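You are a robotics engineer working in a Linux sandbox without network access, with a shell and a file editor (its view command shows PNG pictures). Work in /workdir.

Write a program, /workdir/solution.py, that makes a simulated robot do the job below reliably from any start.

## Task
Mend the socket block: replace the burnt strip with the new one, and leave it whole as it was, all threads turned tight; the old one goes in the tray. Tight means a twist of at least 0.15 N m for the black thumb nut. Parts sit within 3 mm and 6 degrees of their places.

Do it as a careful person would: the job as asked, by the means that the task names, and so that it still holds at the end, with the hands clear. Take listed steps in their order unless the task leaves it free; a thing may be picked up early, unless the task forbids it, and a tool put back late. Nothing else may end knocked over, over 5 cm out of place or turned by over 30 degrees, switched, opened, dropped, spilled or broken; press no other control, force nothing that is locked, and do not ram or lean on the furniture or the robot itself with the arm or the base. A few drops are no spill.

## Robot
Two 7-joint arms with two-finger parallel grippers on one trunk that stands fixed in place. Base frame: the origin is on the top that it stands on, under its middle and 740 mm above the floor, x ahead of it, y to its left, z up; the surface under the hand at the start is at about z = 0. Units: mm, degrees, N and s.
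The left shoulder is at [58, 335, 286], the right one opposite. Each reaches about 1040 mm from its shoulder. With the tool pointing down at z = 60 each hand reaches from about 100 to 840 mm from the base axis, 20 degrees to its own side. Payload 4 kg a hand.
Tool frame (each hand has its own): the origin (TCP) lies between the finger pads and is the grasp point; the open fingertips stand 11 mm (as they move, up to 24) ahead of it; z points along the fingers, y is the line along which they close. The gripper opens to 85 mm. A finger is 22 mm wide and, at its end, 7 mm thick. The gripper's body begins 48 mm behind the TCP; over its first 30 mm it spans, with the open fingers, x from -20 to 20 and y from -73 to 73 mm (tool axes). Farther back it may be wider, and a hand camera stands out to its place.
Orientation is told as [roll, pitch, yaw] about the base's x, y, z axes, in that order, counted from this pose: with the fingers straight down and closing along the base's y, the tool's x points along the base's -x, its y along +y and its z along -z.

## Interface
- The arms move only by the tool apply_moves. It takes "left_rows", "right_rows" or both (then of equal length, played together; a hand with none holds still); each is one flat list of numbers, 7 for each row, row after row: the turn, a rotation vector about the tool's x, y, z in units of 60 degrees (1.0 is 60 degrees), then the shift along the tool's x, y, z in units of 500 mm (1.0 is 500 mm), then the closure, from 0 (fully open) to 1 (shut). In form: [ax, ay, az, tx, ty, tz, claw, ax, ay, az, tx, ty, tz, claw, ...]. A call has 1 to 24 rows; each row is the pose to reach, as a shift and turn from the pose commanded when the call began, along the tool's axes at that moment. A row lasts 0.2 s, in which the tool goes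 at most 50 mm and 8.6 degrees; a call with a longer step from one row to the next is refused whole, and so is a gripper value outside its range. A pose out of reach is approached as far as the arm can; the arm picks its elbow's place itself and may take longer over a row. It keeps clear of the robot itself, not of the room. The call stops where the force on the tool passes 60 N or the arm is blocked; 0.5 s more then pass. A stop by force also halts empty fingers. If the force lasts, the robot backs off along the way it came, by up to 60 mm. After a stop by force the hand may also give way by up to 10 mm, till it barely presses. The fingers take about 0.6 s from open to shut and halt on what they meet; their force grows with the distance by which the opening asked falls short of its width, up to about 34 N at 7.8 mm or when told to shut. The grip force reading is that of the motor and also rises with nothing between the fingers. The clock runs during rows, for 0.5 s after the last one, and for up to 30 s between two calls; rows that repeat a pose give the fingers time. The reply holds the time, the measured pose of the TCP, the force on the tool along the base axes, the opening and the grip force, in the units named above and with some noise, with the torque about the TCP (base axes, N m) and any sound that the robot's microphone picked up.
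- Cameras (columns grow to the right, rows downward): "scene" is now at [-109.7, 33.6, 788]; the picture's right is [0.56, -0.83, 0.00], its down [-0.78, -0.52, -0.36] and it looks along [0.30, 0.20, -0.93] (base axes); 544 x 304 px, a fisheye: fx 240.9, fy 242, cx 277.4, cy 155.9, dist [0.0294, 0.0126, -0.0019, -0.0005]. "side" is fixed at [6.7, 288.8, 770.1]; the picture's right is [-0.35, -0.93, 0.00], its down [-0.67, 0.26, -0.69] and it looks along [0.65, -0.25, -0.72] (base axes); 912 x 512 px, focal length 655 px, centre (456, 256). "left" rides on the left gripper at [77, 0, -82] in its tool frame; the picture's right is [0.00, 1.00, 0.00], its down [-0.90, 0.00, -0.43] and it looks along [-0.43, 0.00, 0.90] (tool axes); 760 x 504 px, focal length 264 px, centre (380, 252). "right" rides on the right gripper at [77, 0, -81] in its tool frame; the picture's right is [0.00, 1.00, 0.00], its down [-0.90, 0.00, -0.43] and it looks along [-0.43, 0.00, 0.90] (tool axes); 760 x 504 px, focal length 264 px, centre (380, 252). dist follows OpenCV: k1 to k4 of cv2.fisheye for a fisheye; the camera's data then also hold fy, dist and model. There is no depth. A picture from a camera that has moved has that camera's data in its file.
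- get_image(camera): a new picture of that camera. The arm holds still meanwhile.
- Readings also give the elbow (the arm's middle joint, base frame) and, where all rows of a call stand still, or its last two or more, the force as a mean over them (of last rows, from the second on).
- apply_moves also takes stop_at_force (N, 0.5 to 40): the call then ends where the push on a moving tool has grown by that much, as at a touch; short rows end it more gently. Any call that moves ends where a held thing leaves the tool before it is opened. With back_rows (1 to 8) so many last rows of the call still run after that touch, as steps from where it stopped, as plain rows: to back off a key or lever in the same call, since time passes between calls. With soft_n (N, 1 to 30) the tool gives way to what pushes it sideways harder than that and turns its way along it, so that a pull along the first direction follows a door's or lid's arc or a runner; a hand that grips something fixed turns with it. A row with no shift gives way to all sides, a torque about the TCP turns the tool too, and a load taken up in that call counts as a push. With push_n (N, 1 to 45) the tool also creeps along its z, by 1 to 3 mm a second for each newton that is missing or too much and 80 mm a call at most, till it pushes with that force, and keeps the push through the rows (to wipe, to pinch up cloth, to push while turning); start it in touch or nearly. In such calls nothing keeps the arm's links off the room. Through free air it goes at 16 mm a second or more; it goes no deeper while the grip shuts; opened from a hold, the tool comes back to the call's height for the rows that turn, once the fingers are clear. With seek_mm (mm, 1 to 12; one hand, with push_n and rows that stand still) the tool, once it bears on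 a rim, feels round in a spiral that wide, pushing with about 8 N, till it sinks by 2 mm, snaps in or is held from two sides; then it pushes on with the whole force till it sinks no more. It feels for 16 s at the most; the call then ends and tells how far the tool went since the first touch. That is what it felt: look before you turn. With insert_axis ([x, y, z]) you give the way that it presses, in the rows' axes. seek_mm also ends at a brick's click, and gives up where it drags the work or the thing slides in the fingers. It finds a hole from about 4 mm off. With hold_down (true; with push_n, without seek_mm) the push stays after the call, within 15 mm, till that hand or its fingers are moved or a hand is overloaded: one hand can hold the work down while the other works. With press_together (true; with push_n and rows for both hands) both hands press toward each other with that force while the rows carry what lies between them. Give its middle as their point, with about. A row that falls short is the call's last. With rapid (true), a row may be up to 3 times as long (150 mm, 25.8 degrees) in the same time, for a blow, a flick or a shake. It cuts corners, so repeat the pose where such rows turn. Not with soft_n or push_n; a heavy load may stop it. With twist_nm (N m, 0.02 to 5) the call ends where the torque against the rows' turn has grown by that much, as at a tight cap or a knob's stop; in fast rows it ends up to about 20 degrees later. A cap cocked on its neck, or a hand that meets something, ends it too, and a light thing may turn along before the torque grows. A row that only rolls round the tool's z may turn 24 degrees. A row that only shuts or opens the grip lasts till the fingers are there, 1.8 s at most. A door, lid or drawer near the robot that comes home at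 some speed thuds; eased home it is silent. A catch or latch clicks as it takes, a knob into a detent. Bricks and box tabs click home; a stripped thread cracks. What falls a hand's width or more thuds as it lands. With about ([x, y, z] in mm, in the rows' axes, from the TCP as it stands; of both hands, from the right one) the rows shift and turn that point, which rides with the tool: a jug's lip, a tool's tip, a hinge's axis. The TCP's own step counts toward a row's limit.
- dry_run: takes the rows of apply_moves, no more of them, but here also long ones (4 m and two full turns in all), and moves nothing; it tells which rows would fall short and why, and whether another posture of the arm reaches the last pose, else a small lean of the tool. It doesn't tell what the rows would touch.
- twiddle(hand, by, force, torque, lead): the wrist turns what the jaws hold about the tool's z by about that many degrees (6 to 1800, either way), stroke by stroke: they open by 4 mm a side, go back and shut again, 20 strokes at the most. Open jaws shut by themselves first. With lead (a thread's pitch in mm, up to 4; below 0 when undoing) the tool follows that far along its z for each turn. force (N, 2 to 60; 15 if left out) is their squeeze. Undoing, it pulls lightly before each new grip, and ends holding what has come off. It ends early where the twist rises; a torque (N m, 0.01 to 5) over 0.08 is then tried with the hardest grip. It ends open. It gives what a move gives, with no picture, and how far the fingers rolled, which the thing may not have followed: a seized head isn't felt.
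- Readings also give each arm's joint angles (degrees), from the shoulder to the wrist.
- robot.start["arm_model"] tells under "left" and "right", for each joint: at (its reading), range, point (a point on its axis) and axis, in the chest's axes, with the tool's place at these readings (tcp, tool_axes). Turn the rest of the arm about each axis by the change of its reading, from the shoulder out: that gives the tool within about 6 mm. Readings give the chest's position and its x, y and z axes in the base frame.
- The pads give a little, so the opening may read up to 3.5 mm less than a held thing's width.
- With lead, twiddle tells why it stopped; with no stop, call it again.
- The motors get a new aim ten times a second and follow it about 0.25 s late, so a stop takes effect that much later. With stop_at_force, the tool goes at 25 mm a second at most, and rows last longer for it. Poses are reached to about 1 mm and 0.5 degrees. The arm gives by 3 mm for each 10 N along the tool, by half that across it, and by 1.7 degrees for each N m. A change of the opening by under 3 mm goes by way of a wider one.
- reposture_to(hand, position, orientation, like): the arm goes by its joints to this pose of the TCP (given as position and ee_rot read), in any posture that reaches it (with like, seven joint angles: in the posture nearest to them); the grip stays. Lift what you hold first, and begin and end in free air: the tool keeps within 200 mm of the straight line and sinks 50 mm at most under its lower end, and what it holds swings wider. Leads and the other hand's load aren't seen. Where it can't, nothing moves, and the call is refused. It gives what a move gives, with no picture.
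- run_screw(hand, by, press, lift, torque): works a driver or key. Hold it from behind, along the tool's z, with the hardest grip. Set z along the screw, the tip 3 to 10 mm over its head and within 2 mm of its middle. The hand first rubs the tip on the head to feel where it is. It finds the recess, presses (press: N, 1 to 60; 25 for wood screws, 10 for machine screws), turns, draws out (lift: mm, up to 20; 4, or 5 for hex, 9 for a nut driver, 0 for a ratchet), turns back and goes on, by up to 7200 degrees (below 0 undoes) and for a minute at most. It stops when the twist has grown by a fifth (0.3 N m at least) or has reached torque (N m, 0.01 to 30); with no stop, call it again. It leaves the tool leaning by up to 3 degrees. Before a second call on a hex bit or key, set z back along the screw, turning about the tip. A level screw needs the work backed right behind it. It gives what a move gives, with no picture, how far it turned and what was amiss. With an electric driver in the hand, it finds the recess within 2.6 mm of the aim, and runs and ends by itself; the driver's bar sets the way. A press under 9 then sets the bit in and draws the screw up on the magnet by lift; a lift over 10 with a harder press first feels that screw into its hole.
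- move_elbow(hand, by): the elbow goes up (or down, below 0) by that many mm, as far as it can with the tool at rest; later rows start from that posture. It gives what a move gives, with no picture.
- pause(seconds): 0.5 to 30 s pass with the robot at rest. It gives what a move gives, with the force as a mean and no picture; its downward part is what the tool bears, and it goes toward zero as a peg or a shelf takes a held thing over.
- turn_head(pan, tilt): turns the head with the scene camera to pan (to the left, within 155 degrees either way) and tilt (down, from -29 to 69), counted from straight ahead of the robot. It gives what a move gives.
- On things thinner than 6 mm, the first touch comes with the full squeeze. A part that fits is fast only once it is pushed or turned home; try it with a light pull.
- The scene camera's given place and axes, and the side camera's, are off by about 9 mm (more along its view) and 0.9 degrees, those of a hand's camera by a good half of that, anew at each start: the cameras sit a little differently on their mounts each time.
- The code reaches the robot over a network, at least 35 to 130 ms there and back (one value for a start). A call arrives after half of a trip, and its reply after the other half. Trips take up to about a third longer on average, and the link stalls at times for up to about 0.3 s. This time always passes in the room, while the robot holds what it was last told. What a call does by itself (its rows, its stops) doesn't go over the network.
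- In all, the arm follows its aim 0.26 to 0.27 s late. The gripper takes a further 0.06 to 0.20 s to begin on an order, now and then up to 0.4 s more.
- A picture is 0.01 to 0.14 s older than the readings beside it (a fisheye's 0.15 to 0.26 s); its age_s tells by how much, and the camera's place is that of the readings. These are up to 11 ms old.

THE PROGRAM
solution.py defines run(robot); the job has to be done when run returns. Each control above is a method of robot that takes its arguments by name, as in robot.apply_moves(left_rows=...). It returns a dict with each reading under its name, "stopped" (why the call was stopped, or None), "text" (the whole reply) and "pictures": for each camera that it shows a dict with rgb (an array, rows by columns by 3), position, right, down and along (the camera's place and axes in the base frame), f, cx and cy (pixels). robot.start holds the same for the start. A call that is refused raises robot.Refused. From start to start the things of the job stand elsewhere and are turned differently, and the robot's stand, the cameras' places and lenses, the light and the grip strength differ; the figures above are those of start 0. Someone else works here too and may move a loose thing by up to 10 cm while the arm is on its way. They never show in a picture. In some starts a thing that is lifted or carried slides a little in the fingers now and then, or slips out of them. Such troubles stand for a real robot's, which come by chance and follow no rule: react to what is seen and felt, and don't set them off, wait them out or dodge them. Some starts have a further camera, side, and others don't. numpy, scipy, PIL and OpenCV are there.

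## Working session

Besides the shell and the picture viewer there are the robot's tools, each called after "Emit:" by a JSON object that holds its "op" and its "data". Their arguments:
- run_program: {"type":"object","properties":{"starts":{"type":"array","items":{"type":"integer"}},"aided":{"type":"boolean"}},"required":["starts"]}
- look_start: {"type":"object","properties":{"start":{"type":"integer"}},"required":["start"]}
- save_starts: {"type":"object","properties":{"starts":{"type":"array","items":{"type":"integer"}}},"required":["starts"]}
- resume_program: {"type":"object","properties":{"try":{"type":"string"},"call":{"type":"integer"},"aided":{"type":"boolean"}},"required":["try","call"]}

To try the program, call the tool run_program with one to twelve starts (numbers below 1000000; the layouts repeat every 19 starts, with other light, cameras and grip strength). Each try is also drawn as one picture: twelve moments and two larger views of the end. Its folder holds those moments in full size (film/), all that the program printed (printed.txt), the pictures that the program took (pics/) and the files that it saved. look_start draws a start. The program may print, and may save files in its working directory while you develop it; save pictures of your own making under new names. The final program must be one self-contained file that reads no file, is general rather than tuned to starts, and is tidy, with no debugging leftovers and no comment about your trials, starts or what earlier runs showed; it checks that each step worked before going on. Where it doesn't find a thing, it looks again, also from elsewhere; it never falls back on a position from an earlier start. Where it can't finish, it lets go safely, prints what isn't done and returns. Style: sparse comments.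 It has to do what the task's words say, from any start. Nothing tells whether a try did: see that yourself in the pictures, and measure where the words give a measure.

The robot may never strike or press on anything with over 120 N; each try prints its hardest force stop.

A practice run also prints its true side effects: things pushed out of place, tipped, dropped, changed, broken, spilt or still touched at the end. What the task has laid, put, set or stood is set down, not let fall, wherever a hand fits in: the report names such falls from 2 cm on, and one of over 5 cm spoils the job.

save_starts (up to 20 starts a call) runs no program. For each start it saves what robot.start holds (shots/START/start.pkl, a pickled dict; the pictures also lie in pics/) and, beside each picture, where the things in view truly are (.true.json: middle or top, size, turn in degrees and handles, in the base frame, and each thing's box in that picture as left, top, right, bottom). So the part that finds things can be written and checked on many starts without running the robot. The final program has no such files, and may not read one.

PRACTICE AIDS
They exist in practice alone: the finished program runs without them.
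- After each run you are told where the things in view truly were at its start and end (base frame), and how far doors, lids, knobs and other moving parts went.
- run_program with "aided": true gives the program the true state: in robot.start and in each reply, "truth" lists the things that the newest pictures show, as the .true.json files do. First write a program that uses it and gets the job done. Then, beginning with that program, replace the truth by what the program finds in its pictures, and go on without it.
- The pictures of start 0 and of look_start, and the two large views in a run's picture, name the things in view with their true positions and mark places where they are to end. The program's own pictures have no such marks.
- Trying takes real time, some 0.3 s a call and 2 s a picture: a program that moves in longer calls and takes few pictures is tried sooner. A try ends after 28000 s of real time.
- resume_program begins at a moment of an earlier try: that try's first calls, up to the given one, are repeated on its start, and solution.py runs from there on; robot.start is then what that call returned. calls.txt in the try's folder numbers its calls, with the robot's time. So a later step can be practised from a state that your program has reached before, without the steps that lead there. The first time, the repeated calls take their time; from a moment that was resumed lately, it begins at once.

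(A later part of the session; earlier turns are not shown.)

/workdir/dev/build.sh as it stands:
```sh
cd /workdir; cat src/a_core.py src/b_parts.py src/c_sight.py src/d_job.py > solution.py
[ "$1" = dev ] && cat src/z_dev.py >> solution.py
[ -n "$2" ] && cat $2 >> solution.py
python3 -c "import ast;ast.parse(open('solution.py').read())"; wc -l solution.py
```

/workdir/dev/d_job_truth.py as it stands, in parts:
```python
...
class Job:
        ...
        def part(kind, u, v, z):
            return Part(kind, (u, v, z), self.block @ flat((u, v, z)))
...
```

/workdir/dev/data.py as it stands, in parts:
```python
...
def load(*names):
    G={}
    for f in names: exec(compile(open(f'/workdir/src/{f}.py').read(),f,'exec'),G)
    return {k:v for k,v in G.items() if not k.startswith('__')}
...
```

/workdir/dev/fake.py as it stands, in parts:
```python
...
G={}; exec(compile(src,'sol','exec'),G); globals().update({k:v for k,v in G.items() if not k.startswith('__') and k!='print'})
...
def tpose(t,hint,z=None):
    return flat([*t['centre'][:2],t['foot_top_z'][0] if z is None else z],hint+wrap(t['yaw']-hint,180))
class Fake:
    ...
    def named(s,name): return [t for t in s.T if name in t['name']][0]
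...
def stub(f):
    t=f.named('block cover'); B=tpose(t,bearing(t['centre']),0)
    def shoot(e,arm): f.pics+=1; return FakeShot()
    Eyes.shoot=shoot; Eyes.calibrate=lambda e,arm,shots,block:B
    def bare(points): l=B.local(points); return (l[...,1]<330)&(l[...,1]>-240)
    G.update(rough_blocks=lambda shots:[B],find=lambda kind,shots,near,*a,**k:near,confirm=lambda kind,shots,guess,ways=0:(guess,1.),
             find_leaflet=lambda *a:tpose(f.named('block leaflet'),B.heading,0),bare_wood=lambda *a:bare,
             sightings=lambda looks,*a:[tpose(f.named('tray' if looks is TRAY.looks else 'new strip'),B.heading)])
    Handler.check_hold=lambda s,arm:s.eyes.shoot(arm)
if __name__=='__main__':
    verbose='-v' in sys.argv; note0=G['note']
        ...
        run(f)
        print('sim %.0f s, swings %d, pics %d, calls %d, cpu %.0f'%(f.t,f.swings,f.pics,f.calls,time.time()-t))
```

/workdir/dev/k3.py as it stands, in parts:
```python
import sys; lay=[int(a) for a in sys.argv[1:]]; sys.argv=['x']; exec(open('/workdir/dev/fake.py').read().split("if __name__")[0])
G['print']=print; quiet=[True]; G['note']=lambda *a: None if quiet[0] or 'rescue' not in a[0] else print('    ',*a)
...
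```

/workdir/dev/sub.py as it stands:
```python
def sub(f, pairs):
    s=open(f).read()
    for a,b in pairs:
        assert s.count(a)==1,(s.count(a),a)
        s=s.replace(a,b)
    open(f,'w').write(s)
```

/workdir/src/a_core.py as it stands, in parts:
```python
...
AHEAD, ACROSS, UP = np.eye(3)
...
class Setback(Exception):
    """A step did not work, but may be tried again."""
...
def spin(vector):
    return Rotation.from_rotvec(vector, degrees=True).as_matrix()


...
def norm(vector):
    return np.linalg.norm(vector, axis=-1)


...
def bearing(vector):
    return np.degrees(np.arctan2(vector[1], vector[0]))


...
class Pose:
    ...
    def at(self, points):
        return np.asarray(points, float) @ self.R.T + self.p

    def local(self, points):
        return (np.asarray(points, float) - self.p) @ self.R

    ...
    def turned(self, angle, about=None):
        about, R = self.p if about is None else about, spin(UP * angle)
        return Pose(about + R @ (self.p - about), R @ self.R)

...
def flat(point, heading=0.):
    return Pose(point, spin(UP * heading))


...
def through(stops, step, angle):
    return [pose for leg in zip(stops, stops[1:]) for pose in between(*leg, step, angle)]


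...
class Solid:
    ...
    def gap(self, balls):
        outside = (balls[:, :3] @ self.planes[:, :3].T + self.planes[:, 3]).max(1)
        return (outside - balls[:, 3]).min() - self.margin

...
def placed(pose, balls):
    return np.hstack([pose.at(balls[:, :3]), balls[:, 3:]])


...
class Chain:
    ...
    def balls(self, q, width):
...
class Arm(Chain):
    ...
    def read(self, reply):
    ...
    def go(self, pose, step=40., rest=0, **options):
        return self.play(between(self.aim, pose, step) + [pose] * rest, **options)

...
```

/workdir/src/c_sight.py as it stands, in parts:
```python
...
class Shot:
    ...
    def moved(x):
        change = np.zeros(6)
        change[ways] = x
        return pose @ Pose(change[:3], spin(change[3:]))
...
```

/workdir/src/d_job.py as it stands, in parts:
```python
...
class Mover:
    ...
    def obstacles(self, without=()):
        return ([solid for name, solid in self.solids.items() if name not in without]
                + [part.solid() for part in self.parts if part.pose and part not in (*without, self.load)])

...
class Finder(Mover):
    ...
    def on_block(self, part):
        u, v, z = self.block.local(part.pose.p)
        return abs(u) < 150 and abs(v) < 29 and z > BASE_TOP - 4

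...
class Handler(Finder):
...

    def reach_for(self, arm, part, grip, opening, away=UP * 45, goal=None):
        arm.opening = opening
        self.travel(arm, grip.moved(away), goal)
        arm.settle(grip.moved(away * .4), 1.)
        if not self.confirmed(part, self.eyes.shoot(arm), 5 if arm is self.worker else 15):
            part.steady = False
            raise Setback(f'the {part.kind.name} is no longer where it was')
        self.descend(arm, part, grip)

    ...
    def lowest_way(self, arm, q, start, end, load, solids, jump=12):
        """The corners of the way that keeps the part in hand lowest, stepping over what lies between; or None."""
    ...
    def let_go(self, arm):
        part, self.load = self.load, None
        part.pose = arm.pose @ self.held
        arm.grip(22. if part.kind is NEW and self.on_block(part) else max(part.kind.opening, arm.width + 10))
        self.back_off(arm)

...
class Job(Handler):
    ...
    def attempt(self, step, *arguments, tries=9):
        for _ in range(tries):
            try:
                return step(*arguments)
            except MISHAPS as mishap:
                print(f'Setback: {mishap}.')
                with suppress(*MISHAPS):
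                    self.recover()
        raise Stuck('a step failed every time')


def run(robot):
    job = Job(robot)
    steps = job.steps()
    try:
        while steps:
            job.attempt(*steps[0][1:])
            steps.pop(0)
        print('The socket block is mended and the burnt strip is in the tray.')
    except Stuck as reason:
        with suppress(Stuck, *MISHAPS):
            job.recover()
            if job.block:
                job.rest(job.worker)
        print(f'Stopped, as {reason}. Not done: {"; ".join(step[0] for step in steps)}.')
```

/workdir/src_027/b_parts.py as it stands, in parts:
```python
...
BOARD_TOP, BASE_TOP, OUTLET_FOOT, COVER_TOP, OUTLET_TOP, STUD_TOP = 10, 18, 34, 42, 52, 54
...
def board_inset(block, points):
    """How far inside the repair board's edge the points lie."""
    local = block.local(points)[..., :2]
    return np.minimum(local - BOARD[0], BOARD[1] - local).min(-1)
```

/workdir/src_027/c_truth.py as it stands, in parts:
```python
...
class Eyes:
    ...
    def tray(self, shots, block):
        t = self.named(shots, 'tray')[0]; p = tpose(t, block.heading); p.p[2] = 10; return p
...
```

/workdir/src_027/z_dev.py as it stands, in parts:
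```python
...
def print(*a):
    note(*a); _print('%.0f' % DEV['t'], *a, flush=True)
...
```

View /workdir/pics/m.png

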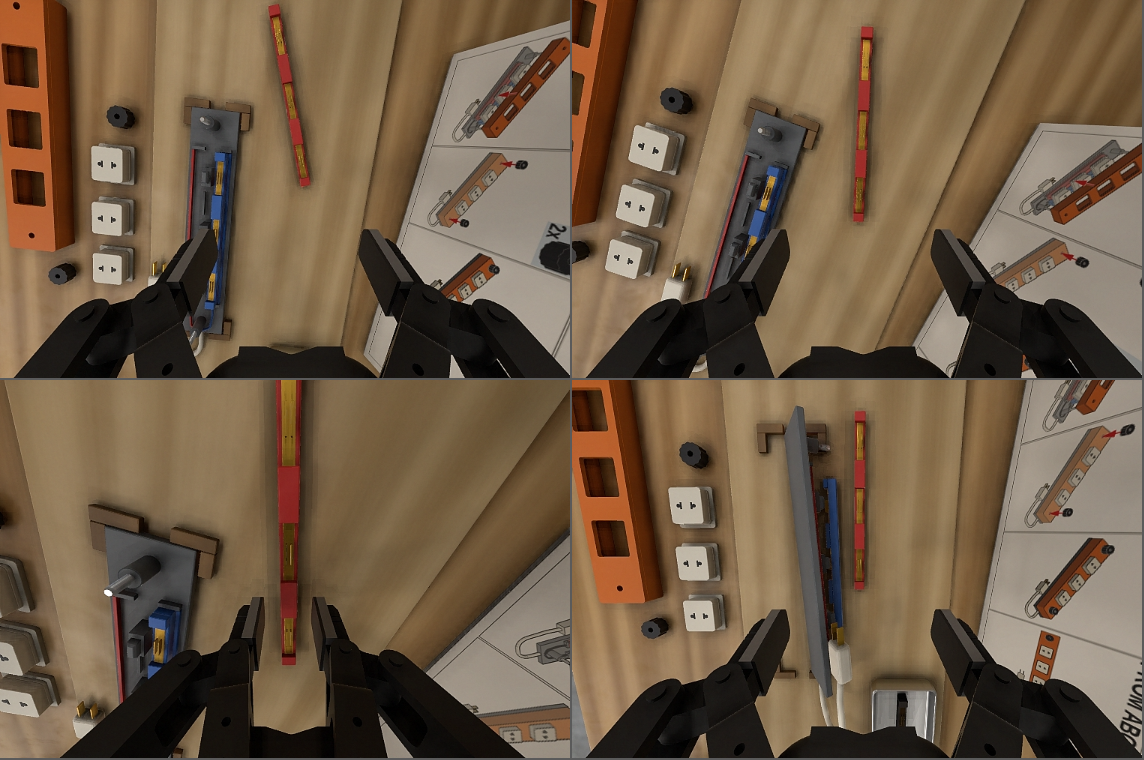

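```bash
cd /workdir && for r in 76 84 92 93 94; do echo == $r; grep "^##" runs/027_start$r/trace.txt | grep -B1 -A7 "no longer" | grep "located\|study\|rescue" | cut -c1-130; done
```

```text
== 76
## 1042   located thumb nut [130.5 120.5   0. ] -57.60 tilt 0.0 err [ 0.  -0.1 -0.6] yaw -5.6 truetilt 0
## 1057   study thumb nut False [130.3 120.4   0. ] -57.60 tilt 0.0 
## 1066   study thumb nut True [212.1 160.8   0. ] 54.40 tilt 0.0 err [-0.1 -0.8 -0.6] yaw 5.4 truetilt 0
## 1066   located thumb nut [212.1 160.8   0. ] 54.40 tilt 0.0 err [-0.1 -0.8 -0.6] yaw 5.4 truetilt 0
## 1296   study thumb nut True [131.4  -0.4  42. ] -3.80 tilt 0.0 err [-0.9 -1.   0.4] yaw 4.2 truetilt 0
== 84
## 879   located thumb nut [-130.5  129.3    0. ] -135.30 tilt 0.0 err [-0.1  0.2  0.2] yaw 5.7 truetilt 0
## 899   study thumb nut True [-157.4  179.4    0. ] -135.60 tilt 0.0 err [0.  0.7 0.2] yaw 0.3 truetilt 0
## 899   located thumb nut [-157.4  179.4    0. ] -135.60 tilt 0.0 err [0.  0.7 0.2] yaw 0.3 truetilt 0
## 1058   study thumb nut True [-131.4   -0.3   42. ] -1.70 tilt 0.0 err [-0.3 -0.   1.2] yaw -4.7 truetilt 0
## 1058   located thumb nut [-131.4   -0.3   42. ] -1.70 tilt 0.0 err [-0.3 -0.   1.2] yaw -4.7 truetilt 0
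== 92
## 691   located new strip [  39.5 -109.7   10. ] 180.00 tilt 0.0 err [ 0.  -1.  -0.1] yaw -0.0 truetilt 0
## 712   study new strip True [ -16.5 -101.2   10. ] 180.00 tilt 0.0 err [-0.  -0.5 -0.1] yaw -0.0 truetilt 0
## 712   located new strip [ -16.5 -101.2   10. ] 180.00 tilt 0.0 err [-0.  -0.5 -0.1] yaw -0.0 truetilt 0
## 747   study new strip True [ 0.8 13.8 18. ] 180.00 tilt 0.0 err [-0.7 -0.5 -0.1] yaw -0.1 truetilt 0
## 747   located new strip [ 0.8 13.8 18. ] 180.00 tilt 0.0 err [-0.7 -0.5 -0.1] yaw -0.1 truetilt 0
== 93
## 573   located outlet [  0.5 129.5   0. ] 0.00 tilt 0.0 err [-0.4  0.3 -0.5] yaw -0.0 truetilt 0
## 588   study outlet False [  0.9 129.    0. ] 0.00 tilt 0.0 
## 599   study outlet True [ 89.1 159.6   0. ] -5.20 tilt 0.0 err [-0.5  0.4 -0.5] yaw -0.2 truetilt 0
## 599   located outlet [ 89.1 159.6   0. ] -5.20 tilt 0.0 err [-0.5  0.4 -0.5] yaw -0.2 truetilt 0
## 599   rescue tilt 0 grip [ 89.1 159.6  31.5] head 85 lean 0 open 64 end [ -0.  130.   31.5] head 90 lean 0 left 0 cpu 30
== 94
## 583   located new strip [  56.9 -103.    10. ] 33.00 tilt 0.0 err [-0.2 -0.4 -0.6] yaw -0.1 truetilt 0
## 604   study new strip True [ 124.5 -110.6   10. ] 33.90 tilt 0.0 err [ 0.2 -0.2 -0.6] yaw -0.1 truetilt 0
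## 604   located new strip [ 124.5 -110.6   10. ] 33.90 tilt 0.0 err [ 0.2 -0.2 -0.6] yaw -0.1 truetilt 0
## 641   study new strip True [-0.5 14.1 18. ] 0.10 tilt 0.0 err [-0.3  0.2 -0.6] yaw 0.0 truetilt 0
## 641   located new strip [-0.5 14.1 18. ] 0.10 tilt 0.0 err [-0.3  0.2 -0.6] yaw 0.0 truetilt 0
```

```bash
cd /workdir && cat > dev/stress.py <<'E'
from fake import *
def one(n,seed):
    rng=np.random.default_rng(seed*100+n); f=Fake(n); stub(f); log=[]
    t=f.named('block cover'); B0=tpose(t,bearing(t['centre']),0)
    blobs=[(rng.uniform(-300,300),rng.uniform(90,330),rng.uniform(5,25)) for _ in range(rng.integers(0,5))]; edge=rng.uniform(285,330)
    def bare(points):
        l=B0.local(points); ok=(l[...,1]<edge)&(l[...,1]>-240)&~((np.abs(l[...,0]+135)<80)&(np.abs(l[...,1]-35)<48))
        for u,v,r in blobs: ok&=norm(l[...,:2]-(u,v))>r
        return ok
    G['bare_wood']=lambda *a:bare
    G['print']=lambda *a:log.append(' '.join(map(str,a))); G['note']=lambda *a:None
    def settle(job,part,pose):
        pts=pose.at(part.kind.balls[:,:3]); ins=board_inset(job.block,pts)
        z=BOARD_TOP if np.median(ins)>0 else 0 if ins.max()<-4 else None
        if z is None or job.block.local(pts)[:,1].max()>edge: return None
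        pose=flat((*pose.p[:2],z),pose.heading)
        return pose if all(s.gap(placed(pose,part.kind.balls))>0 for s in job.obstacles(('table','board',part))) else None
    def confirmed(job,part,shot,within):
        if sys._getframe(1).f_code.co_name=='reach_for' and not job.on_block(part) and rng.random()<PM and moves[0]<2:
            for _ in range(20):
                pose=settle(job,part,part.pose.moved(spin(UP*rng.uniform(0,360))[0]*rng.uniform(50,100)).turned(rng.normal(0,3)))
                if pose:
                    log.append('[moved %s %s]'%(part.kind.name,job.block.local(pose.p).round())); part.pose=pose; moves[0]+=1; return None
        return part.pose
    def carry(job,arm,end):
        if rng.random()<PS and moves[1]<2:
            way=job.lowest_way(arm,arm.q,arm.pose,end,placed(job.held,job.load.kind.balls),job.obstacles())
            if way:
                way=through(way,10,5); k=rng.integers(len(way)); part=job.load; job.load=None; pose=settle(job,part,way[k]@job.held); job.load=part
                if pose:
                    for p in way[:k+1]: arm.go(p)
                    job.let_go(arm); part.pose=pose; part.steady=False; moves[1]+=1; log.append('[slip %s %s]'%(part.kind.name,job.block.local(pose.p).round())); raise Setback('slip')
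        return _carry(job,arm,end)
    moves=[0,0]; Finder.confirmed=confirmed; Handler.carry=carry
    t0=time.time()
    try: run(f)
    except Exception as e:
        import traceback; log.append('CRASH '+traceback.format_exc()[-400:])
    out=[]
    for l in log:
        l=l.replace('Setback: ','').replace('The socket block is mended and the burnt strip is in the tray.','OK')
        if 'no longer where' in l or l=='slip.': continue
        if out and out[-1].rstrip('+')==l[:120]: out[-1]+='+'
        else: out.append(l[:120] if 'CRASH' not in l else l)
    print(n,seed,'cpu %.0f'%(time.time()-t0),' '.join(out),flush=True)
_carry=Handler.carry; PM,PS=.2,.12
if __name__=='__main__':
    for seed in map(int,sys.argv[1].split(',')):
        for n in ([int(a) for a in sys.argv[2:]] or range(19)): one(n,seed)
E
export OPENBLAS_NUM_THREADS=1; cd dev; (timeout 560 python3 stress.py 1 > /tmp/s1.txt 2>&1 & timeout 560 python3 stress.py 2 > /tmp/s2.txt 2>&1; wait); cat /tmp/s1.txt /tmp/s2.txt | sed 's/  */ /g' | cut -c1-330
```

```text
0 1 cpu 20 the left arm has no room for a pose. OK
1 1 cpu 9 [moved cover [186. 244. 0.]] OK
2 1 cpu 6 [moved outlet [ 51. 214. 0.]] [moved outlet [ 47. 267. 0.]] [slip thumb nut [-105. 129. 0.]] CRASH ne 1853, in wrapped
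 File "sol", line 1116, in locate
 File "sol", line 1853, in wrapped
 File "sol", line 1065, in study
 File "sol", line 1084, in measure
 File "sol", line 734, in collar_up
 File "sol", line 734, in <genexpr>
 File "sol", line 658, in overhead
 File "sol", line 590, in sample
 File "sol", line 560, in pixels
AttributeError: 'FakeShot' object has no attribute 'fisheye'

3 1 cpu 8 [moved new strip [ 210. -151. 10.]] [moved outlet [128. 70. 10.]] OK
4 1 cpu 22 [moved outlet [-10. 195. 0.]] OK
5 1 cpu 8 OK
6 1 cpu 14 [slip new strip [160. -90. 10.]] [slip new strip [152. -90. 10.]] [moved new strip [ 137. -140. 10.]] [moved outlet [-3. 78. 10.]] OK
7 1 cpu 5 [slip thumb nut [-130. 101. 0.]] CRASH ne 1853, in wrapped
 File "sol", line 1116, in locate
 File "sol", line 1853, in wrapped
 File "sol", line 1065, in study
 File "sol", line 1084, in measure
 File "sol", line 734, in collar_up
 File "sol", line 734, in <genexpr>
 File "sol", line 658, in overhead
 File "sol", line 590, in sample
 File "sol", line 560, in pixels
AttributeError: 'FakeShot' object has no attribute 'fisheye'

8 1 cpu 11 [moved new strip [ 315. -181. 10.]] [moved new strip [ 5. -140. 10.]] OK
9 1 cpu 9 the left arm has no room for a pose. [moved new strip [ -38. -137. 10.]] [moved new strip [-87. -64. 10.]] OK
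10 1 cpu 11 [moved new strip [208. -82. 10.]] [moved new strip [ 129. -114. 10.]] OK
11 1 cpu 8 [moved outlet [ 75. 140. 0.]] [moved cover [ 86. 221. 0.]] OK
12 1 cpu 14 [slip new strip [236. -46. 10.]] [moved new strip [ 203. -125. 10.]] [moved new strip [ 12. -165. 10.]] OK
13 1 cpu 10 [slip thumb nut [-130. 101. 0.]] CRASH ne 1853, in wrapped
 File "sol", line 1116, in locate
 File "sol", line 1853, in wrapped
 File "sol", line 1065, in study
 File "sol", line 1084, in measure
 File "sol", line 734, in collar_up
 File "sol", line 734, in <genexpr>
 File "sol", line 658, in overhead
 File "sol", line 590, in sample
 File "sol", line 560, in pixels
AttributeError: 'FakeShot' object has no attribute 'fisheye'

14 1 cpu 6 [moved new strip [ 61. -120. 10.]] [moved outlet [12. 67. 10.]] OK
15 1 cpu 13 [moved new strip [ 313. -145. 10.]] [slip outlet [-104. 111. 0.]] [moved outlet [-128. 166. 0.]] the outlet lay awkwardly. [slip cover [ 0. 179. 0.]] OK
16 1 cpu 8 [moved new strip [ -4. -74. 10.]] [slip outlet [ 70. 110. 0.]] [moved thumb nut [ 57. 177. 0.]] CRASH ne 1853, in wrapped
 File "sol", line 1116, in locate
 File "sol", line 1853, in wrapped
 File "sol", line 1065, in study
 File "sol", line 1084, in measure
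 File "sol", line 734, in collar_up
 File "sol", line 734, in <genexpr>
 File "sol", line 658, in overhead
 File "sol", line 590, in sample
 File "sol", line 560, in pixels
AttributeError: 'FakeShot' object has no attribute 'fisheye'

17 1 cpu 5 [moved thumb nut [-35. 187. 0.]] CRASH ne 1853, in wrapped
 File "sol", line 1116, in locate
 File "sol", line 1853, in wrapped
 File "sol", line 1065, in study
 File "sol", line 1084, in measure
 File "sol", line 734, in collar_up
 File "sol", line 734, in <genexpr>
 File "sol", line 658, in overhead
 File "sol", line 590, in sample
 File "sol", line 560, in pixels
AttributeError: 'FakeShot' object has no attribute 'fisheye'

18 1 cpu 2 [slip thumb nut [130. 112. 0.]] CRASH ne 1853, in wrapped
 File "sol", line 1116, in locate
 File "sol", line 1853, in wrapped
 File "sol", line 1065, in study
 File "sol", line 1084, in measure
 File "sol", line 734, in collar_up
 File "sol", line 734, in <genexpr>
 File "sol", line 658, in overhead
 File "sol", line 590, in sample
 File "sol", line 560, in pixels
AttributeError: 'FakeShot' object has no attribute 'fisheye'

0 2 cpu 33 [moved new strip [ 352. -163. 10.]] neither hand can get at the new strip.+++++++ Stopped, as a step failed every time. Not done: bring the new strip within reach; take off the far thumb nut; take off t
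1 2 cpu 7 [moved outlet [84. 70. 10.]] [moved thumb nut [-170. 163. 0.]] CRASH ne 1853, in wrapped
 File "sol", line 1116, in locate
 File "sol", line 1853, in wrapped
 File "sol", line 1065, in study
 File "sol", line 1084, in measure
 File "sol", line 734, in collar_up
 File "sol", line 734, in <genexpr>
 File "sol", line 658, in overhead
 File "sol", line 590, in sample
 File "sol", line 560, in pixels
AttributeError: 'FakeShot' object has no attribute 'fisheye'

2 2 cpu 5 [slip thumb nut [-108. 112. 0.]] CRASH ne 1853, in wrapped
 File "sol", line 1116, in locate
 File "sol", line 1853, in wrapped
 File "sol", line 1065, in study
 File "sol", line 1084, in measure
 File "sol", line 734, in collar_up
 File "sol", line 734, in <genexpr>
 File "sol", line 658, in overhead
 File "sol", line 590, in sample
 File "sol", line 560, in pixels
AttributeError: 'FakeShot' object has no attribute 'fisheye'

3 2 cpu 10 [slip outlet [ -0. 110. 0.]] [slip new strip [ 75. -124. 10.]] [moved outlet [137. 164. 0.]] the outlet lay awkwardly. OK
4 2 cpu 25 [moved new strip [264. -65. 10.]] OK
5 2 cpu 11 the left arm has no clear way. [moved thumb nut [106. 74. 10.]] CRASH ne 1853, in wrapped
 File "sol", line 1116, in locate
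 File "sol", line 1853, in wrapped
 File "sol", line 1065, in study
 File "sol", line 1084, in measure
 File "sol", line 734, in collar_up
 File "sol", line 734, in <genexpr>
 File "sol", line 658, in overhead
 File "sol", line 590, in sample
 File "sol", line 560, in pixels
AttributeError: 'FakeShot' object has no attribute 'fisheye'

6 2 cpu 6 [slip thumb nut [-130. 114. 0.]] CRASH ne 1853, in wrapped
 File "sol", line 1116, in locate
 File "sol", line 1853, in wrapped
 File "sol", line 1065, in study
 File "sol", line 1084, in measure
 File "sol", line 734, in collar_up
 File "sol", line 734, in <genexpr>
 File "sol", line 658, in overhead
 File "sol", line 590, in sample
 File "sol", line 560, in pixels
AttributeError: 'FakeShot' object has no attribute 'fisheye'

7 2 cpu 8 [slip outlet [-0. 63. 10.]] [moved outlet [ 77. 120. 0.]] [moved outlet [ -9. 105. 0.]] OK
8 2 cpu 8 [slip cover [ -0. 211. 0.]] [moved thumb nut [104. 159. 0.]] CRASH ne 1853, in wrapped
 File "sol", line 1116, in locate
 File "sol", line 1853, in wrapped
 File "sol", line 1065, in study
 File "sol", line 1084, in measure
 File "sol", line 734, in collar_up
 File "sol", line 734, in <genexpr>
 File "sol", line 658, in overhead
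 File "sol", line 590, in sample
 File "sol", line 560, in pixels
AttributeError: 'FakeShot' object has no attribute 'fisheye'

9 2 cpu 11 [slip new strip [174. -44. 10.]] [slip cover [ 0. 211. 0.]] OK
10 2 cpu 7 [slip outlet [-5. 63. 10.]] the outlet lay awkwardly. [moved thumb nut [-108. 210. 0.]] CRASH ne 1853, in wrapped
 File "sol", line 1116, in locate
 File "sol", line 1853, in wrapped
 File "sol", line 1065, in study
 File "sol", line 1084, in measure
 File "sol", line 734, in collar_up
 File "sol", line 734, in <genexpr>
 File "sol", line 658, in overhead
 File "sol", line 590, in sample
 File "sol", line 560, in pixels
AttributeError: 'FakeShot' object has no attribute 'fisheye'

11 2 cpu 8 [moved outlet [24. 70. 10.]] [moved cover [230. 203. 0.]] OK
12 2 cpu 8 OK
13 2 cpu 10 [slip outlet [-70. 114. 0.]] the outlet lay awkwardly. OK
14 2 cpu 7 [slip outlet [-70. 116. 0.]] the outlet lay awkwardly. [moved outlet [-54. 129. 0.]] [moved outlet [ 0. 157. 0.]] the outlet lay awkwardly. OK
15 2 cpu 5 [slip thumb nut [-200. 130. 0.]] CRASH ne 1853, in wrapped
 File "sol", line 1116, in locate
 File "sol", line 1853, in wrapped
 File "sol", line 1065, in study
 File "sol", line 1084, in measure
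 File "sol", line 734, in collar_up
 File "sol", line 734, in <genexpr>
 File "sol", line 658, in overhead
 File "sol", line 590, in sample
 File "sol", line 560, in pixels
AttributeError: 'FakeShot' object has no attribute 'fisheye'

16 2 cpu 11 the left arm has no room for a pose. [moved outlet [ 31. 182. 0.]] [moved outlet [-18. 191. 0.]] the outlet lay awkwardly. OK
17 2 cpu 7 [slip outlet [ 70. 114. 0.]] [moved new strip [ 223. -268. 0.]] OK
18 2 cpu 6 [moved outlet [ 51. 213. 0.]] OK
```

```bash
cd /workdir && python3 - <<'E'
import sys; sys.path.insert(0,'dev')
from sub import sub
sub('dev/fake.py',[("find_leaflet=lambda","collar_up=lambda *a:False,find_tipped=lambda *a:None,find_leaflet=lambda")])
sub('dev/stress.py',[("G['print']=lambda *a:log.append(' '.join(map(str,a)));","""
    def pr(*a):
        e=sys.exc_info()[1]; import traceback
        where='<'.join([fr.name for fr in traceback.extract_tb(e.__traceback__) if fr.name not in ('wrapped','attempt')][::-1][:5]) if e and 'Setback' in a[0] and 'awkw' not in a[0] and 'slip' not in a[0] else ''
        log.append(' '.join(map(str,a))+where)
    G['print']=pr;"""),("traceback.format_exc()[-400:]","traceback.format_exc()[-200:].replace('\\n',' ')")])
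s=open('dev/stress.py').read().replace("    \n    def pr","    def pr"); open('dev/stress.py','w').write(s)
E
export OPENBLAS_NUM_THREADS=1; cd dev; (timeout 570 python3 stress.py 1,3 > /tmp/s1.txt 2>&1 & timeout 570 python3 stress.py 2,4 > /tmp/s2.txt 2>&1; wait); cat /tmp/s1.txt /tmp/s2.txt | wc -l; cat /tmp/s1.txt /tmp/s2.txt | sed 's/  */ /g' | grep "<\|CRASH\|Stopped" | cut -c1-400
```

```text
76
0 1 cpu 20 the left arm has no room for a pose.travel<remove_outlet OK
9 1 cpu 13 the left arm has no room for a pose.travel<remove_outlet [moved new strip [ -38. -137. 10.]] [moved new strip [-87. -64. 10.]] OK
0 2 cpu 33 [moved new strip [ 352. -163. 10.]] neither hand can get at the new strip.fetch_strip<lay_out+++++++ Stopped, as a step failed every time. Not done: bring the new strip within reach; take off the far thumb nut; take off t
5 2 cpu 14 the left arm has no clear way.detour<travel<remove_outlet [moved thumb nut [106. 74. 10.]] OK
15 2 cpu 13 [slip thumb nut [-200. 130. 0.]] [slip outlet [70. 63. 10.]] [moved outlet [ 54. 143. 0.]] the left arm has no room for a pose.travel<remove_outlet OK
16 2 cpu 13 the left arm has no room for a pose.travel<remove_outlet [moved outlet [ 31. 182. 0.]] [moved outlet [-18. 191. 0.]] the outlet lay awkwardly. OK
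0 4 cpu 57 [moved new strip [ 368. -101. 10.]] neither hand can get at the new strip.fetch_strip<lay_out+++++++ Stopped, as a step failed every time. Not done: bring the new strip within reach; take off the far thumb nut; take off t
1 4 cpu 10 the left arm has no room for a pose.travel<remove_outlet [slip new strip [ 37. -101. 10.]] [moved cover [-68. 230. 0.]] [moved cover [ 20. 265. 0.]] [slip thumb nut [-181. 111. 0.]] OK
4 4 cpu 35 [moved new strip [231. 41. 10.]] the left arm has no clear way.detour<travel<remove_outlet [moved outlet [-195. 174. 0.]] [slip thumb nut [-210. 130. 0.]] OK
13 4 cpu 13 the left arm has no room for a pose.travel<remove_outlet [moved outlet [ 19. 119. 0.]] OK
16 4 cpu 11 the left arm has no room for a pose.travel<remove_outlet [moved cover [-99. 235. 0.]] OK
```

```bash
cd /workdir && bash dev/build.sh dev; cp -r src src_028
```

```text
1931 solution.py
```

Emit:
{"op": "run_program", "data": {"starts": [78,87,96,100,102,104,105,107,109,116,117,125], "aided": true}}

```text
start 78: the program ran to its end; ended at 1014 s after 700 calls; force stops 0; side effects: none; picture: runs/028_start78/film.png
truly, at the start (base frame, mm): new strip middle [663.0, 572.0, 18.0], turned 67.0 degrees; orange block cover middle [449.0, 477.0, 30.0], turned -135.0 degrees; white outlet middle [499.0, 527.0, 43.0], turned -135.0 degrees; white outlet middle [449.0, 477.0, 43.0], turned -135.0 degrees; white outlet middle [400.0, 428.0, 43.0], turned -135.0 degrees; black thumb nut middle [542.0, 570.0, 49.0], turned -135.0 degrees; black thumb nut middle [356.0, 385.0, 49.0], turned -135.0 degrees; tray top [347.0, 180.0, 14.0], turned 45.0 degrees; grey socket block base middle [416.0, 475.0, 32.0], turned -135.0 degrees; plywood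 repair board middle [492.0, 435.0, 8.0], turned -135.0 degrees; tray middle [347.0, 180.0, 21.0], turned -135.0 degrees; socket block leaflet middle [720.0, 252.0, 133.0], turned -140.0 degrees
truly, at the end (base frame, mm): new strip middle [439.0, 488.0, 26.0], turned 45.0 degrees; orange block cover middle [449.0, 478.0, 30.0], turned -135.0 degrees; white outlet middle [499.0, 527.0, 43.0], turned -135.0 degrees; white outlet middle [449.0, 478.0, 43.0], turned -135.0 degrees; white outlet middle [399.0, 428.0, 43.0], turned -136.0 degrees; black thumb nut middle [542.0, 570.0, 49.0], turned -83.0 degrees; black thumb nut middle [356.0, 385.0, 49.0], turned -83.0 degrees; burnt strip middle [347.0, 181.0, 22.0], turned -135.0 degrees; tray top [347.0, 180.0, 14.0], turned 45.0 degrees
1014 The socket block is mended and the burnt strip is in the tray.

start 87: the program ran to its end; ended at 1049 s after 715 calls; force stops 0; side effects: none; picture: runs/028_start87/film.png
truly, at the start (base frame, mm): new strip middle [562.0, 445.0, 18.0], turned -167.0 degrees; orange block cover middle [414.0, 442.0, 30.0], turned -135.0 degrees; white outlet middle [463.0, 491.0, 43.0], turned -135.0 degrees; white outlet middle [414.0, 442.0, 43.0], turned -135.0 degrees; white outlet middle [364.0, 392.0, 43.0], turned -135.0 degrees; black thumb nut middle [506.0, 534.0, 49.0], turned -135.0 degrees; black thumb nut middle [321.0, 349.0, 49.0], turned -135.0 degrees; tray top [311.0, 144.0, 14.0], turned 45.0 degrees; tray middle [311.0, 144.0, 21.0], turned -135.0 degrees; grey socket block base middle [381.0, 439.0, 32.0], turned -135.0 degrees; plywood repair board middle [456.0, 399.0, 8.0], turned -135.0 degrees; socket block leaflet middle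 [684.0, 203.0, 133.0], turned -140.0 degrees
truly, at the end (base frame, mm): new strip middle [404.0, 450.0, 26.0], turned -135.0 degrees; orange block cover middle [413.0, 441.0, 30.0], turned -135.0 degrees; white outlet middle [463.0, 490.0, 43.0], turned -135.0 degrees; white outlet middle [413.0, 441.0, 43.0], turned -135.0 degrees; white outlet middle [364.0, 392.0, 43.0], turned -135.0 degrees; black thumb nut middle [507.0, 533.0, 49.0], turned -73.0 degrees; black thumb nut middle [320.0, 349.0, 49.0], turned -91.0 degrees; burnt strip middle [311.0, 144.0, 22.0], turned -135.0 degrees; tray top [311.0, 143.0, 14.0], turned 45.0 degrees
349 Setback: a part does not come free.
1049 The socket block is mended and the burnt strip is in the tray.

start 96: the program ran to its end; ended at 1234 s after 813 calls; force stops 0; side effects: none; picture: runs/028_start96/film.png
truly, at the start (base frame, mm): new strip middle [874.0, -70.0, 18.0], turned 141.0 degrees; orange block cover middle [655.0, 70.0, 30.0], turned 180.0 degrees; white outlet middle [725.0, 70.0, 43.0], turned 180.0 degrees; white outlet middle [655.0, 70.0, 43.0], turned 180.0 degrees; white outlet middle [585.0, 70.0, 43.0], turned 180.0 degrees; black thumb nut middle [786.0, 70.0, 49.0], turned -180.0 degrees; black thumb nut middle [524.0, 70.0, 49.0], turned -180.0 degrees; tray top [372.0, -68.0, 14.0], turned 0.0 degrees; tray middle [372.0, -68.0, 21.0], turned -180.0 degrees; socket block leaflet middle [661.0, -265.0, 133.0], turned 177.0 degrees; grey socket block base middle [630.0, 92.0, 32.0], turned 180.0 degrees
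truly, at the end (base frame, mm): new strip middle [658.0, 84.0, 26.0], turned 180.0 degrees; orange block cover middle [658.0, 69.0, 30.0], turned -180.0 degrees; white outlet middle [727.0, 70.0, 43.0], turned 180.0 degrees; white outlet middle [657.0, 70.0, 43.0], turned -179.0 degrees; white outlet middle [587.0, 70.0, 43.0], turned -180.0 degrees; black thumb nut middle [788.0, 70.0, 49.0], turned -144.0 degrees; black thumb nut middle [526.0, 70.0, 49.0], turned -131.0 degrees; burnt strip middle [375.0, -69.0, 22.0], turned 180.0 degrees; tray top [374.0, -69.0, 14.0], turned 0.0 degrees
1234 The socket block is mended and the burnt strip is in the tray.

start 100: the program ran to its end; ended at 1281 s after 840 calls; force stops 0; side effects: none; picture: runs/028_start100/film.png
truly, at the start (base frame, mm): new strip middle [828.0, -73.0, 18.0], turned 180.0 degrees; orange block cover middle [655.0, 70.0, 30.0], turned 180.0 degrees; white outlet middle [725.0, 70.0, 43.0], turned 180.0 degrees; white outlet middle [655.0, 70.0, 43.0], turned 180.0 degrees; white outlet middle [585.0, 70.0, 43.0], turned 180.0 degrees; black thumb nut middle [786.0, 70.0, 49.0], turned -180.0 degrees; black thumb nut middle [524.0, 70.0, 49.0], turned -180.0 degrees; tray top [372.0, -68.0, 14.0], turned 0.0 degrees; tray middle [372.0, -68.0, 21.0], turned -180.0 degrees; socket block leaflet middle [573.0, -285.0, 133.0], turned -171.0 degrees; plywood repair board middle [655.0, 10.0, 8.0], turned -180.0 degrees; grey socket block base middle [630.0, 92.0, 32.0], turned 180.0 degrees
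truly, at the end (base frame, mm): new strip middle [658.0, 83.0, 26.0], turned 179.0 degrees; orange block cover middle [658.0, 70.0, 30.0], turned 180.0 degrees; white outlet middle [728.0, 69.0, 43.0], turned 180.0 degrees; white outlet middle [658.0, 69.0, 43.0], turned 180.0 degrees; white outlet middle [588.0, 70.0, 43.0], turned 179.0 degrees; black thumb nut middle [789.0, 69.0, 49.0], turned -172.0 degrees; black thumb nut middle [527.0, 70.0, 49.0], turned -138.0 degrees; burnt strip middle [375.0, -70.0, 22.0], turned -180.0 degrees; tray top [374.0, -68.0, 14.0], turned 0.0 degrees; socket block leaflet middle [573.0, -285.0, 133.0], turned -171.0 degrees
93 Setback: the new strip is no longer where it was.
615 Setback: the burnt strip slipped out of the fingers.
1281 The socket block is mended and the burnt strip is in the tray.

start 102: the program ran to its end; ended at 1133 s after 731 calls; force stops 0; side effects: none; picture: runs/028_start102/film.png
truly, at the start (base frame, mm): new strip middle [807.0, 24.0, 18.0], turned -123.0 degrees; orange block cover middle [555.0, 70.0, 30.0], turned 180.0 degrees; white outlet middle [625.0, 70.0, 43.0], turned 180.0 degrees; white outlet middle [555.0, 70.0, 43.0], turned 180.0 degrees; white outlet middle [485.0, 70.0, 43.0], turned 180.0 degrees; black thumb nut middle [686.0, 70.0, 49.0], turned -180.0 degrees; black thumb nut middle [424.0, 70.0, 49.0], turned -180.0 degrees; tray top [272.0, -68.0, 14.0], turned 0.0 degrees; socket block leaflet middle [564.0, -287.0, 133.0], turned -178.0 degrees; grey socket block base middle [530.0, 92.0, 32.0], turned 180.0 degrees; tray middle [272.0, -68.0, 21.0], turned -180.0 degrees; plywood repair board middle [555.0, 10.0, 8.0], turned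 -180.0 degrees
truly, at the end (base frame, mm): new strip middle [558.0, 84.0, 26.0], turned 179.0 degrees; orange block cover middle [558.0, 70.0, 30.0], turned 180.0 degrees; white outlet middle [627.0, 70.0, 43.0], turned 180.0 degrees; white outlet middle [557.0, 70.0, 43.0], turned 180.0 degrees; white outlet middle [487.0, 71.0, 43.0], turned 180.0 degrees; black thumb nut middle [688.0, 70.0, 49.0], turned -119.0 degrees; black thumb nut middle [426.0, 71.0, 49.0], turned -118.0 degrees; burnt strip middle [275.0, -68.0, 22.0], turned -180.0 degrees; tray top [273.0, -68.0, 14.0], turned 0.0 degrees; socket block leaflet middle [564.0, -287.0, 133.0], turned -178.0 degrees
1133 The socket block is mended and the burnt strip is in the tray.

start 104: the program ran to its end; ended at 1256 s after 820 calls; force stops 0; side effects: none; picture: runs/028_start104/film.png
truly, at the start (base frame, mm): new strip middle [922.0, 30.0, 18.0], turned 63.0 degrees; orange block cover middle [655.0, 70.0, 30.0], turned 180.0 degrees; white outlet middle [725.0, 70.0, 43.0], turned 180.0 degrees; white outlet middle [655.0, 70.0, 43.0], turned 180.0 degrees; white outlet middle [585.0, 70.0, 43.0], turned 180.0 degrees; black thumb nut middle [786.0, 70.0, 49.0], turned -180.0 degrees; black thumb nut middle [524.0, 70.0, 49.0], turned -180.0 degrees; tray top [372.0, -68.0, 14.0], turned 0.0 degrees; tray middle [372.0, -68.0, 21.0], turned -180.0 degrees; socket block leaflet middle [706.0, -291.0, 133.0], turned 176.0 degrees; plywood repair board middle [655.0, 10.0, 8.0], turned -180.0 degrees; grey socket block base middle [630.0, 92.0, 32.0], turned 180.0 degrees
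truly, at the end (base frame, mm): new strip middle [654.0, 84.0, 26.0], turned 0.0 degrees; orange block cover middle [655.0, 70.0, 30.0], turned 180.0 degrees; white outlet middle [725.0, 70.0, 43.0], turned 180.0 degrees; white outlet middle [655.0, 70.0, 43.0], turned -180.0 degrees; white outlet middle [585.0, 70.0, 43.0], turned -180.0 degrees; black thumb nut middle [786.0, 70.0, 49.0], turned -168.0 degrees; black thumb nut middle [524.0, 70.0, 49.0], turned -134.0 degrees; burnt strip middle [373.0, -68.0, 22.0], turned -180.0 degrees; tray top [372.0, -68.0, 14.0], turned 0.0 degrees
116 Setback: reposture_to was refused: it found no way there; nothing moved.
119 Setback: there is no place to look from.
1256 The socket block is mended and the burnt strip is in the tray.

start 105: the program ran to its end; ended at 1277 s after 789 calls; force stops 0; side effects: none; picture: runs/028_start105/film.png
truly, at the start (base frame, mm): new strip middle [935.0, 14.0, 18.0], turned -9.0 degrees; orange block cover middle [655.0, 70.0, 30.0], turned 180.0 degrees; white outlet middle [725.0, 70.0, 43.0], turned 180.0 degrees; white outlet middle [655.0, 70.0, 43.0], turned 180.0 degrees; white outlet middle [585.0, 70.0, 43.0], turned 180.0 degrees; black thumb nut middle [786.0, 70.0, 49.0], turned -180.0 degrees; black thumb nut middle [524.0, 70.0, 49.0], turned -180.0 degrees; tray top [372.0, -68.0, 14.0], turned 0.0 degrees; tray middle [372.0, -68.0, 21.0], turned -180.0 degrees; grey socket block base middle [630.0, 92.0, 32.0], turned 180.0 degrees; socket block leaflet middle [729.0, -288.0, 133.0], turned -173.0 degrees; plywood repair board middle [655.0, 10.0, 8.0], turned -180.0 degrees
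truly, at the end (base frame, mm): new strip middle [654.0, 83.0, 26.0], turned 0.0 degrees; orange block cover middle [655.0, 69.0, 30.0], turned 180.0 degrees; white outlet middle [725.0, 69.0, 43.0], turned 180.0 degrees; white outlet middle [655.0, 70.0, 43.0], turned 180.0 degrees; white outlet middle [585.0, 70.0, 43.0], turned 180.0 degrees; black thumb nut middle [786.0, 69.0, 49.0], turned -153.0 degrees; black thumb nut middle [524.0, 70.0, 49.0], turned -134.0 degrees; burnt strip middle [372.0, -69.0, 22.0], turned 180.0 degrees; tray top [372.0, -69.0, 14.0], turned 0.0 degrees
1277 The socket block is mended and the burnt strip is in the tray.

start 107: the program ran to its end; ended at 1233 s after 792 calls; force stops 0; side effects: none; picture: runs/028_start107/film.png
truly, at the start (base frame, mm): new strip middle [891.0, 63.0, 18.0], turned 109.0 degrees; orange block cover middle [655.0, 70.0, 30.0], turned 180.0 degrees; white outlet middle [725.0, 70.0, 43.0], turned 180.0 degrees; white outlet middle [655.0, 70.0, 43.0], turned 180.0 degrees; white outlet middle [585.0, 70.0, 43.0], turned 180.0 degrees; black thumb nut middle [786.0, 70.0, 49.0], turned -180.0 degrees; black thumb nut middle [524.0, 70.0, 49.0], turned -180.0 degrees; tray top [372.0, -68.0, 14.0], turned 0.0 degrees; tray middle [372.0, -68.0, 21.0], turned -180.0 degrees; socket block leaflet middle [593.0, -259.0, 133.0], turned -177.0 degrees; grey socket block base middle [630.0, 92.0, 32.0], turned 180.0 degrees
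truly, at the end (base frame, mm): new strip middle [657.0, 82.0, 26.0], turned 180.0 degrees; orange block cover middle [656.0, 68.0, 30.0], turned 180.0 degrees; white outlet middle [727.0, 68.0, 43.0], turned 179.0 degrees; white outlet middle [657.0, 68.0, 43.0], turned 180.0 degrees; white outlet middle [587.0, 69.0, 43.0], turned 179.0 degrees; black thumb nut middle [788.0, 68.0, 49.0], turned -169.0 degrees; black thumb nut middle [526.0, 69.0, 49.0], turned -130.0 degrees; burnt strip middle [374.0, -70.0, 22.0], turned 180.0 degrees; tray top [374.0, -69.0, 14.0], turned 0.0 degrees; socket block leaflet middle [593.0, -259.0, 133.0], turned -177.0 degrees
1232 The socket block is mended and the burnt strip is in the tray.

start 109: the program ran to its end; ended at 1240 s after 838 calls; force stops 0; side effects: none; picture: runs/028_start109/film.png
truly, at the start (base frame, mm): new strip middle [691.0, -98.0, 18.0], turned 163.0 degrees; orange block cover middle [655.0, 70.0, 30.0], turned 180.0 degrees; white outlet middle [725.0, 70.0, 43.0], turned 180.0 degrees; white outlet middle [655.0, 70.0, 43.0], turned 180.0 degrees; white outlet middle [585.0, 70.0, 43.0], turned 180.0 degrees; black thumb nut middle [786.0, 70.0, 49.0], turned -180.0 degrees; black thumb nut middle [524.0, 70.0, 49.0], turned -180.0 degrees; tray top [372.0, -68.0, 14.0], turned 0.0 degrees; tray middle [372.0, -68.0, 21.0], turned -180.0 degrees; grey socket block base middle [630.0, 92.0, 32.0], turned 180.0 degrees; socket block leaflet middle [721.0, -279.0, 133.0], turned -175.0 degrees; plywood repair board middle [655.0, 10.0, 8.0], turned -180.0 degrees
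truly, at the end (base frame, mm): new strip middle [654.0, 85.0, 26.0], turned 180.0 degrees; orange block cover middle [654.0, 71.0, 30.0], turned -180.0 degrees; white outlet middle [724.0, 71.0, 43.0], turned -180.0 degrees; white outlet middle [654.0, 71.0, 43.0], turned 180.0 degrees; white outlet middle [584.0, 71.0, 43.0], turned 180.0 degrees; black thumb nut middle [785.0, 71.0, 49.0], turned -162.0 degrees; black thumb nut middle [523.0, 71.0, 49.0], turned -134.0 degrees; burnt strip middle [373.0, -67.0, 22.0], turned 180.0 degrees; tray top [372.0, -68.0, 14.0], turned 0.0 degrees
712 Setback: the outlet slipped out of the fingers.
756 Setback: the outlet lay awkwardly.
1240 The socket block is mended and the burnt strip is in the tray.

start 116: the program ran to its end; ended at 580 s after 324 calls; force stops 0; side effects: none; picture: runs/028_start116/film.png
truly, at the start (base frame, mm): new strip middle [663.0, 572.0, 18.0], turned 67.0 degrees; orange block cover middle [449.0, 477.0, 30.0], turned -135.0 degrees; white outlet middle [499.0, 527.0, 43.0], turned -135.0 degrees; white outlet middle [449.0, 477.0, 43.0], turned -135.0 degrees; white outlet middle [400.0, 428.0, 43.0], turned -135.0 degrees; black thumb nut middle [542.0, 570.0, 49.0], turned -135.0 degrees; black thumb nut middle [356.0, 385.0, 49.0], turned -135.0 degrees; tray top [347.0, 180.0, 14.0], turned 45.0 degrees; grey socket block base middle [416.0, 475.0, 32.0], turned -135.0 degrees; plywood repair board middle [492.0, 435.0, 8.0], turned -135.0 degrees; tray middle [347.0, 180.0, 21.0], turned -135.0 degrees; socket block leaflet middle [720.0, 252.0, 133.0], turned -140.0 degrees
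truly, at the end (base frame, mm): new strip middle [662.0, 572.0, 18.0], turned 67.0 degrees; orange block cover middle [449.0, 478.0, 30.0], turned -135.0 degrees; white outlet middle [498.0, 527.0, 43.0], turned -135.0 degrees; white outlet middle [449.0, 478.0, 43.0], turned -135.0 degrees; white outlet middle [399.0, 428.0, 43.0], turned -135.0 degrees; black thumb nut middle [458.0, 653.0, 8.0], turned -36.0 degrees; black thumb nut middle [309.0, 441.0, 22.0], turned -138.0 degrees; tray top [346.0, 180.0, 14.0], turned 45.0 degrees
316 Setback: the thumb nut slipped out of the fingers.
334 Setback: the fingers met something on their way down.
359 Setback: the fingers did not close on the thumb nut.
388 Setback: the fingers met something on their way down.
415 Setback: the fingers met something on their way down.
447 Setback: the thumb nut is no longer where it was.
489 Setback: the fingers met something on their way down.
526 Setback: the fingers met something on their way down.
564 Setback: the fingers met something on their way down.
580 Stopped, as a step failed every time. Not done: take off the near thumb nut; take off the cover; pull off the far outlet; pull off the middle outlet; pull off the near outlet; put the burnt strip in the tray; fit the new strip; snap on the far outlet; snap on the middle outlet; snap on the near outlet; put on the cover; see that the outlets are home; screw the near thumb nut tight; screw the far thumb nut tight; see that the outlets stayed home; take the hand away.

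start 117: the program ran to its end; ended at 1144 s after 763 calls; force stops 0; side effects: none; picture: runs/028_start117/film.png
truly, at the start (base frame, mm): new strip middle [865.0, -142.0, 16.0], turned 119.0 degrees; orange block cover middle [555.0, 70.0, 30.0], turned 180.0 degrees; white outlet middle [625.0, 70.0, 43.0], turned 180.0 degrees; white outlet middle [555.0, 70.0, 43.0], turned 180.0 degrees; white outlet middle [485.0, 70.0, 43.0], turned 180.0 degrees; black thumb nut middle [686.0, 70.0, 49.0], turned -180.0 degrees; black thumb nut middle [424.0, 70.0, 49.0], turned -180.0 degrees; tray top [272.0, -68.0, 14.0], turned 0.0 degrees; socket block leaflet middle [541.0, -270.0, 133.0], turned -173.0 degrees; plywood repair board middle [555.0, 10.0, 8.0], turned -180.0 degrees; tray middle [272.0, -68.0, 21.0], turned -180.0 degrees; grey socket block base middle [530.0, 92.0, 32.0], turned 180.0 degrees
truly, at the end (base frame, mm): new strip middle [556.0, 84.0, 26.0], turned 179.0 degrees; orange block cover middle [555.0, 69.0, 30.0], turned 180.0 degrees; white outlet middle [625.0, 70.0, 43.0], turned 180.0 degrees; white outlet middle [555.0, 70.0, 43.0], turned 180.0 degrees; white outlet middle [485.0, 70.0, 43.0], turned 180.0 degrees; black thumb nut middle [686.0, 69.0, 49.0], turned -139.0 degrees; black thumb nut middle [424.0, 71.0, 49.0], turned -111.0 degrees; burnt strip middle [273.0, -68.0, 22.0], turned 180.0 degrees; tray top [272.0, -68.0, 14.0], turned 0.0 degrees; socket block leaflet middle [541.0, -270.0, 133.0], turned -173.0 degrees
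1144 The socket block is mended and the burnt strip is in the tray.

start 125: the program ran to its end; ended at 1105 s after 730 calls; force stops 0; side effects: none; picture: runs/028_start125/film.png
truly, at the start (base frame, mm): new strip middle [562.0, 445.0, 18.0], turned -167.0 degrees; orange block cover middle [414.0, 442.0, 30.0], turned -135.0 degrees; white outlet middle [463.0, 491.0, 43.0], turned -135.0 degrees; white outlet middle [414.0, 442.0, 43.0], turned -135.0 degrees; white outlet middle [364.0, 392.0, 43.0], turned -135.0 degrees; black thumb nut middle [506.0, 534.0, 49.0], turned -135.0 degrees; black thumb nut middle [321.0, 349.0, 49.0], turned -135.0 degrees; tray top [311.0, 144.0, 14.0], turned 45.0 degrees; tray middle [311.0, 144.0, 21.0], turned -135.0 degrees; grey socket block base middle [381.0, 439.0, 32.0], turned -135.0 degrees; plywood repair board middle [456.0, 399.0, 8.0], turned -135.0 degrees; socket block leaflet middle [684.0, 203.0, 133.0], turned -140.0 degrees
truly, at the end (base frame, mm): new strip middle [406.0, 452.0, 26.0], turned -135.0 degrees; orange block cover middle [417.0, 442.0, 30.0], turned -135.0 degrees; white outlet middle [466.0, 492.0, 43.0], turned -135.0 degrees; white outlet middle [416.0, 442.0, 43.0], turned -135.0 degrees; white outlet middle [366.0, 393.0, 43.0], turned -135.0 degrees; black thumb nut middle [509.0, 534.0, 49.0], turned -73.0 degrees; black thumb nut middle [323.0, 350.0, 49.0], turned -78.0 degrees; burnt strip middle [312.0, 143.0, 22.0], turned -135.0 degrees; tray top [313.0, 144.0, 14.0], turned 45.0 degrees
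545 Setback: the new strip slipped out of the fingers.
1105 The socket block is mended and the burnt strip is in the tray.
```

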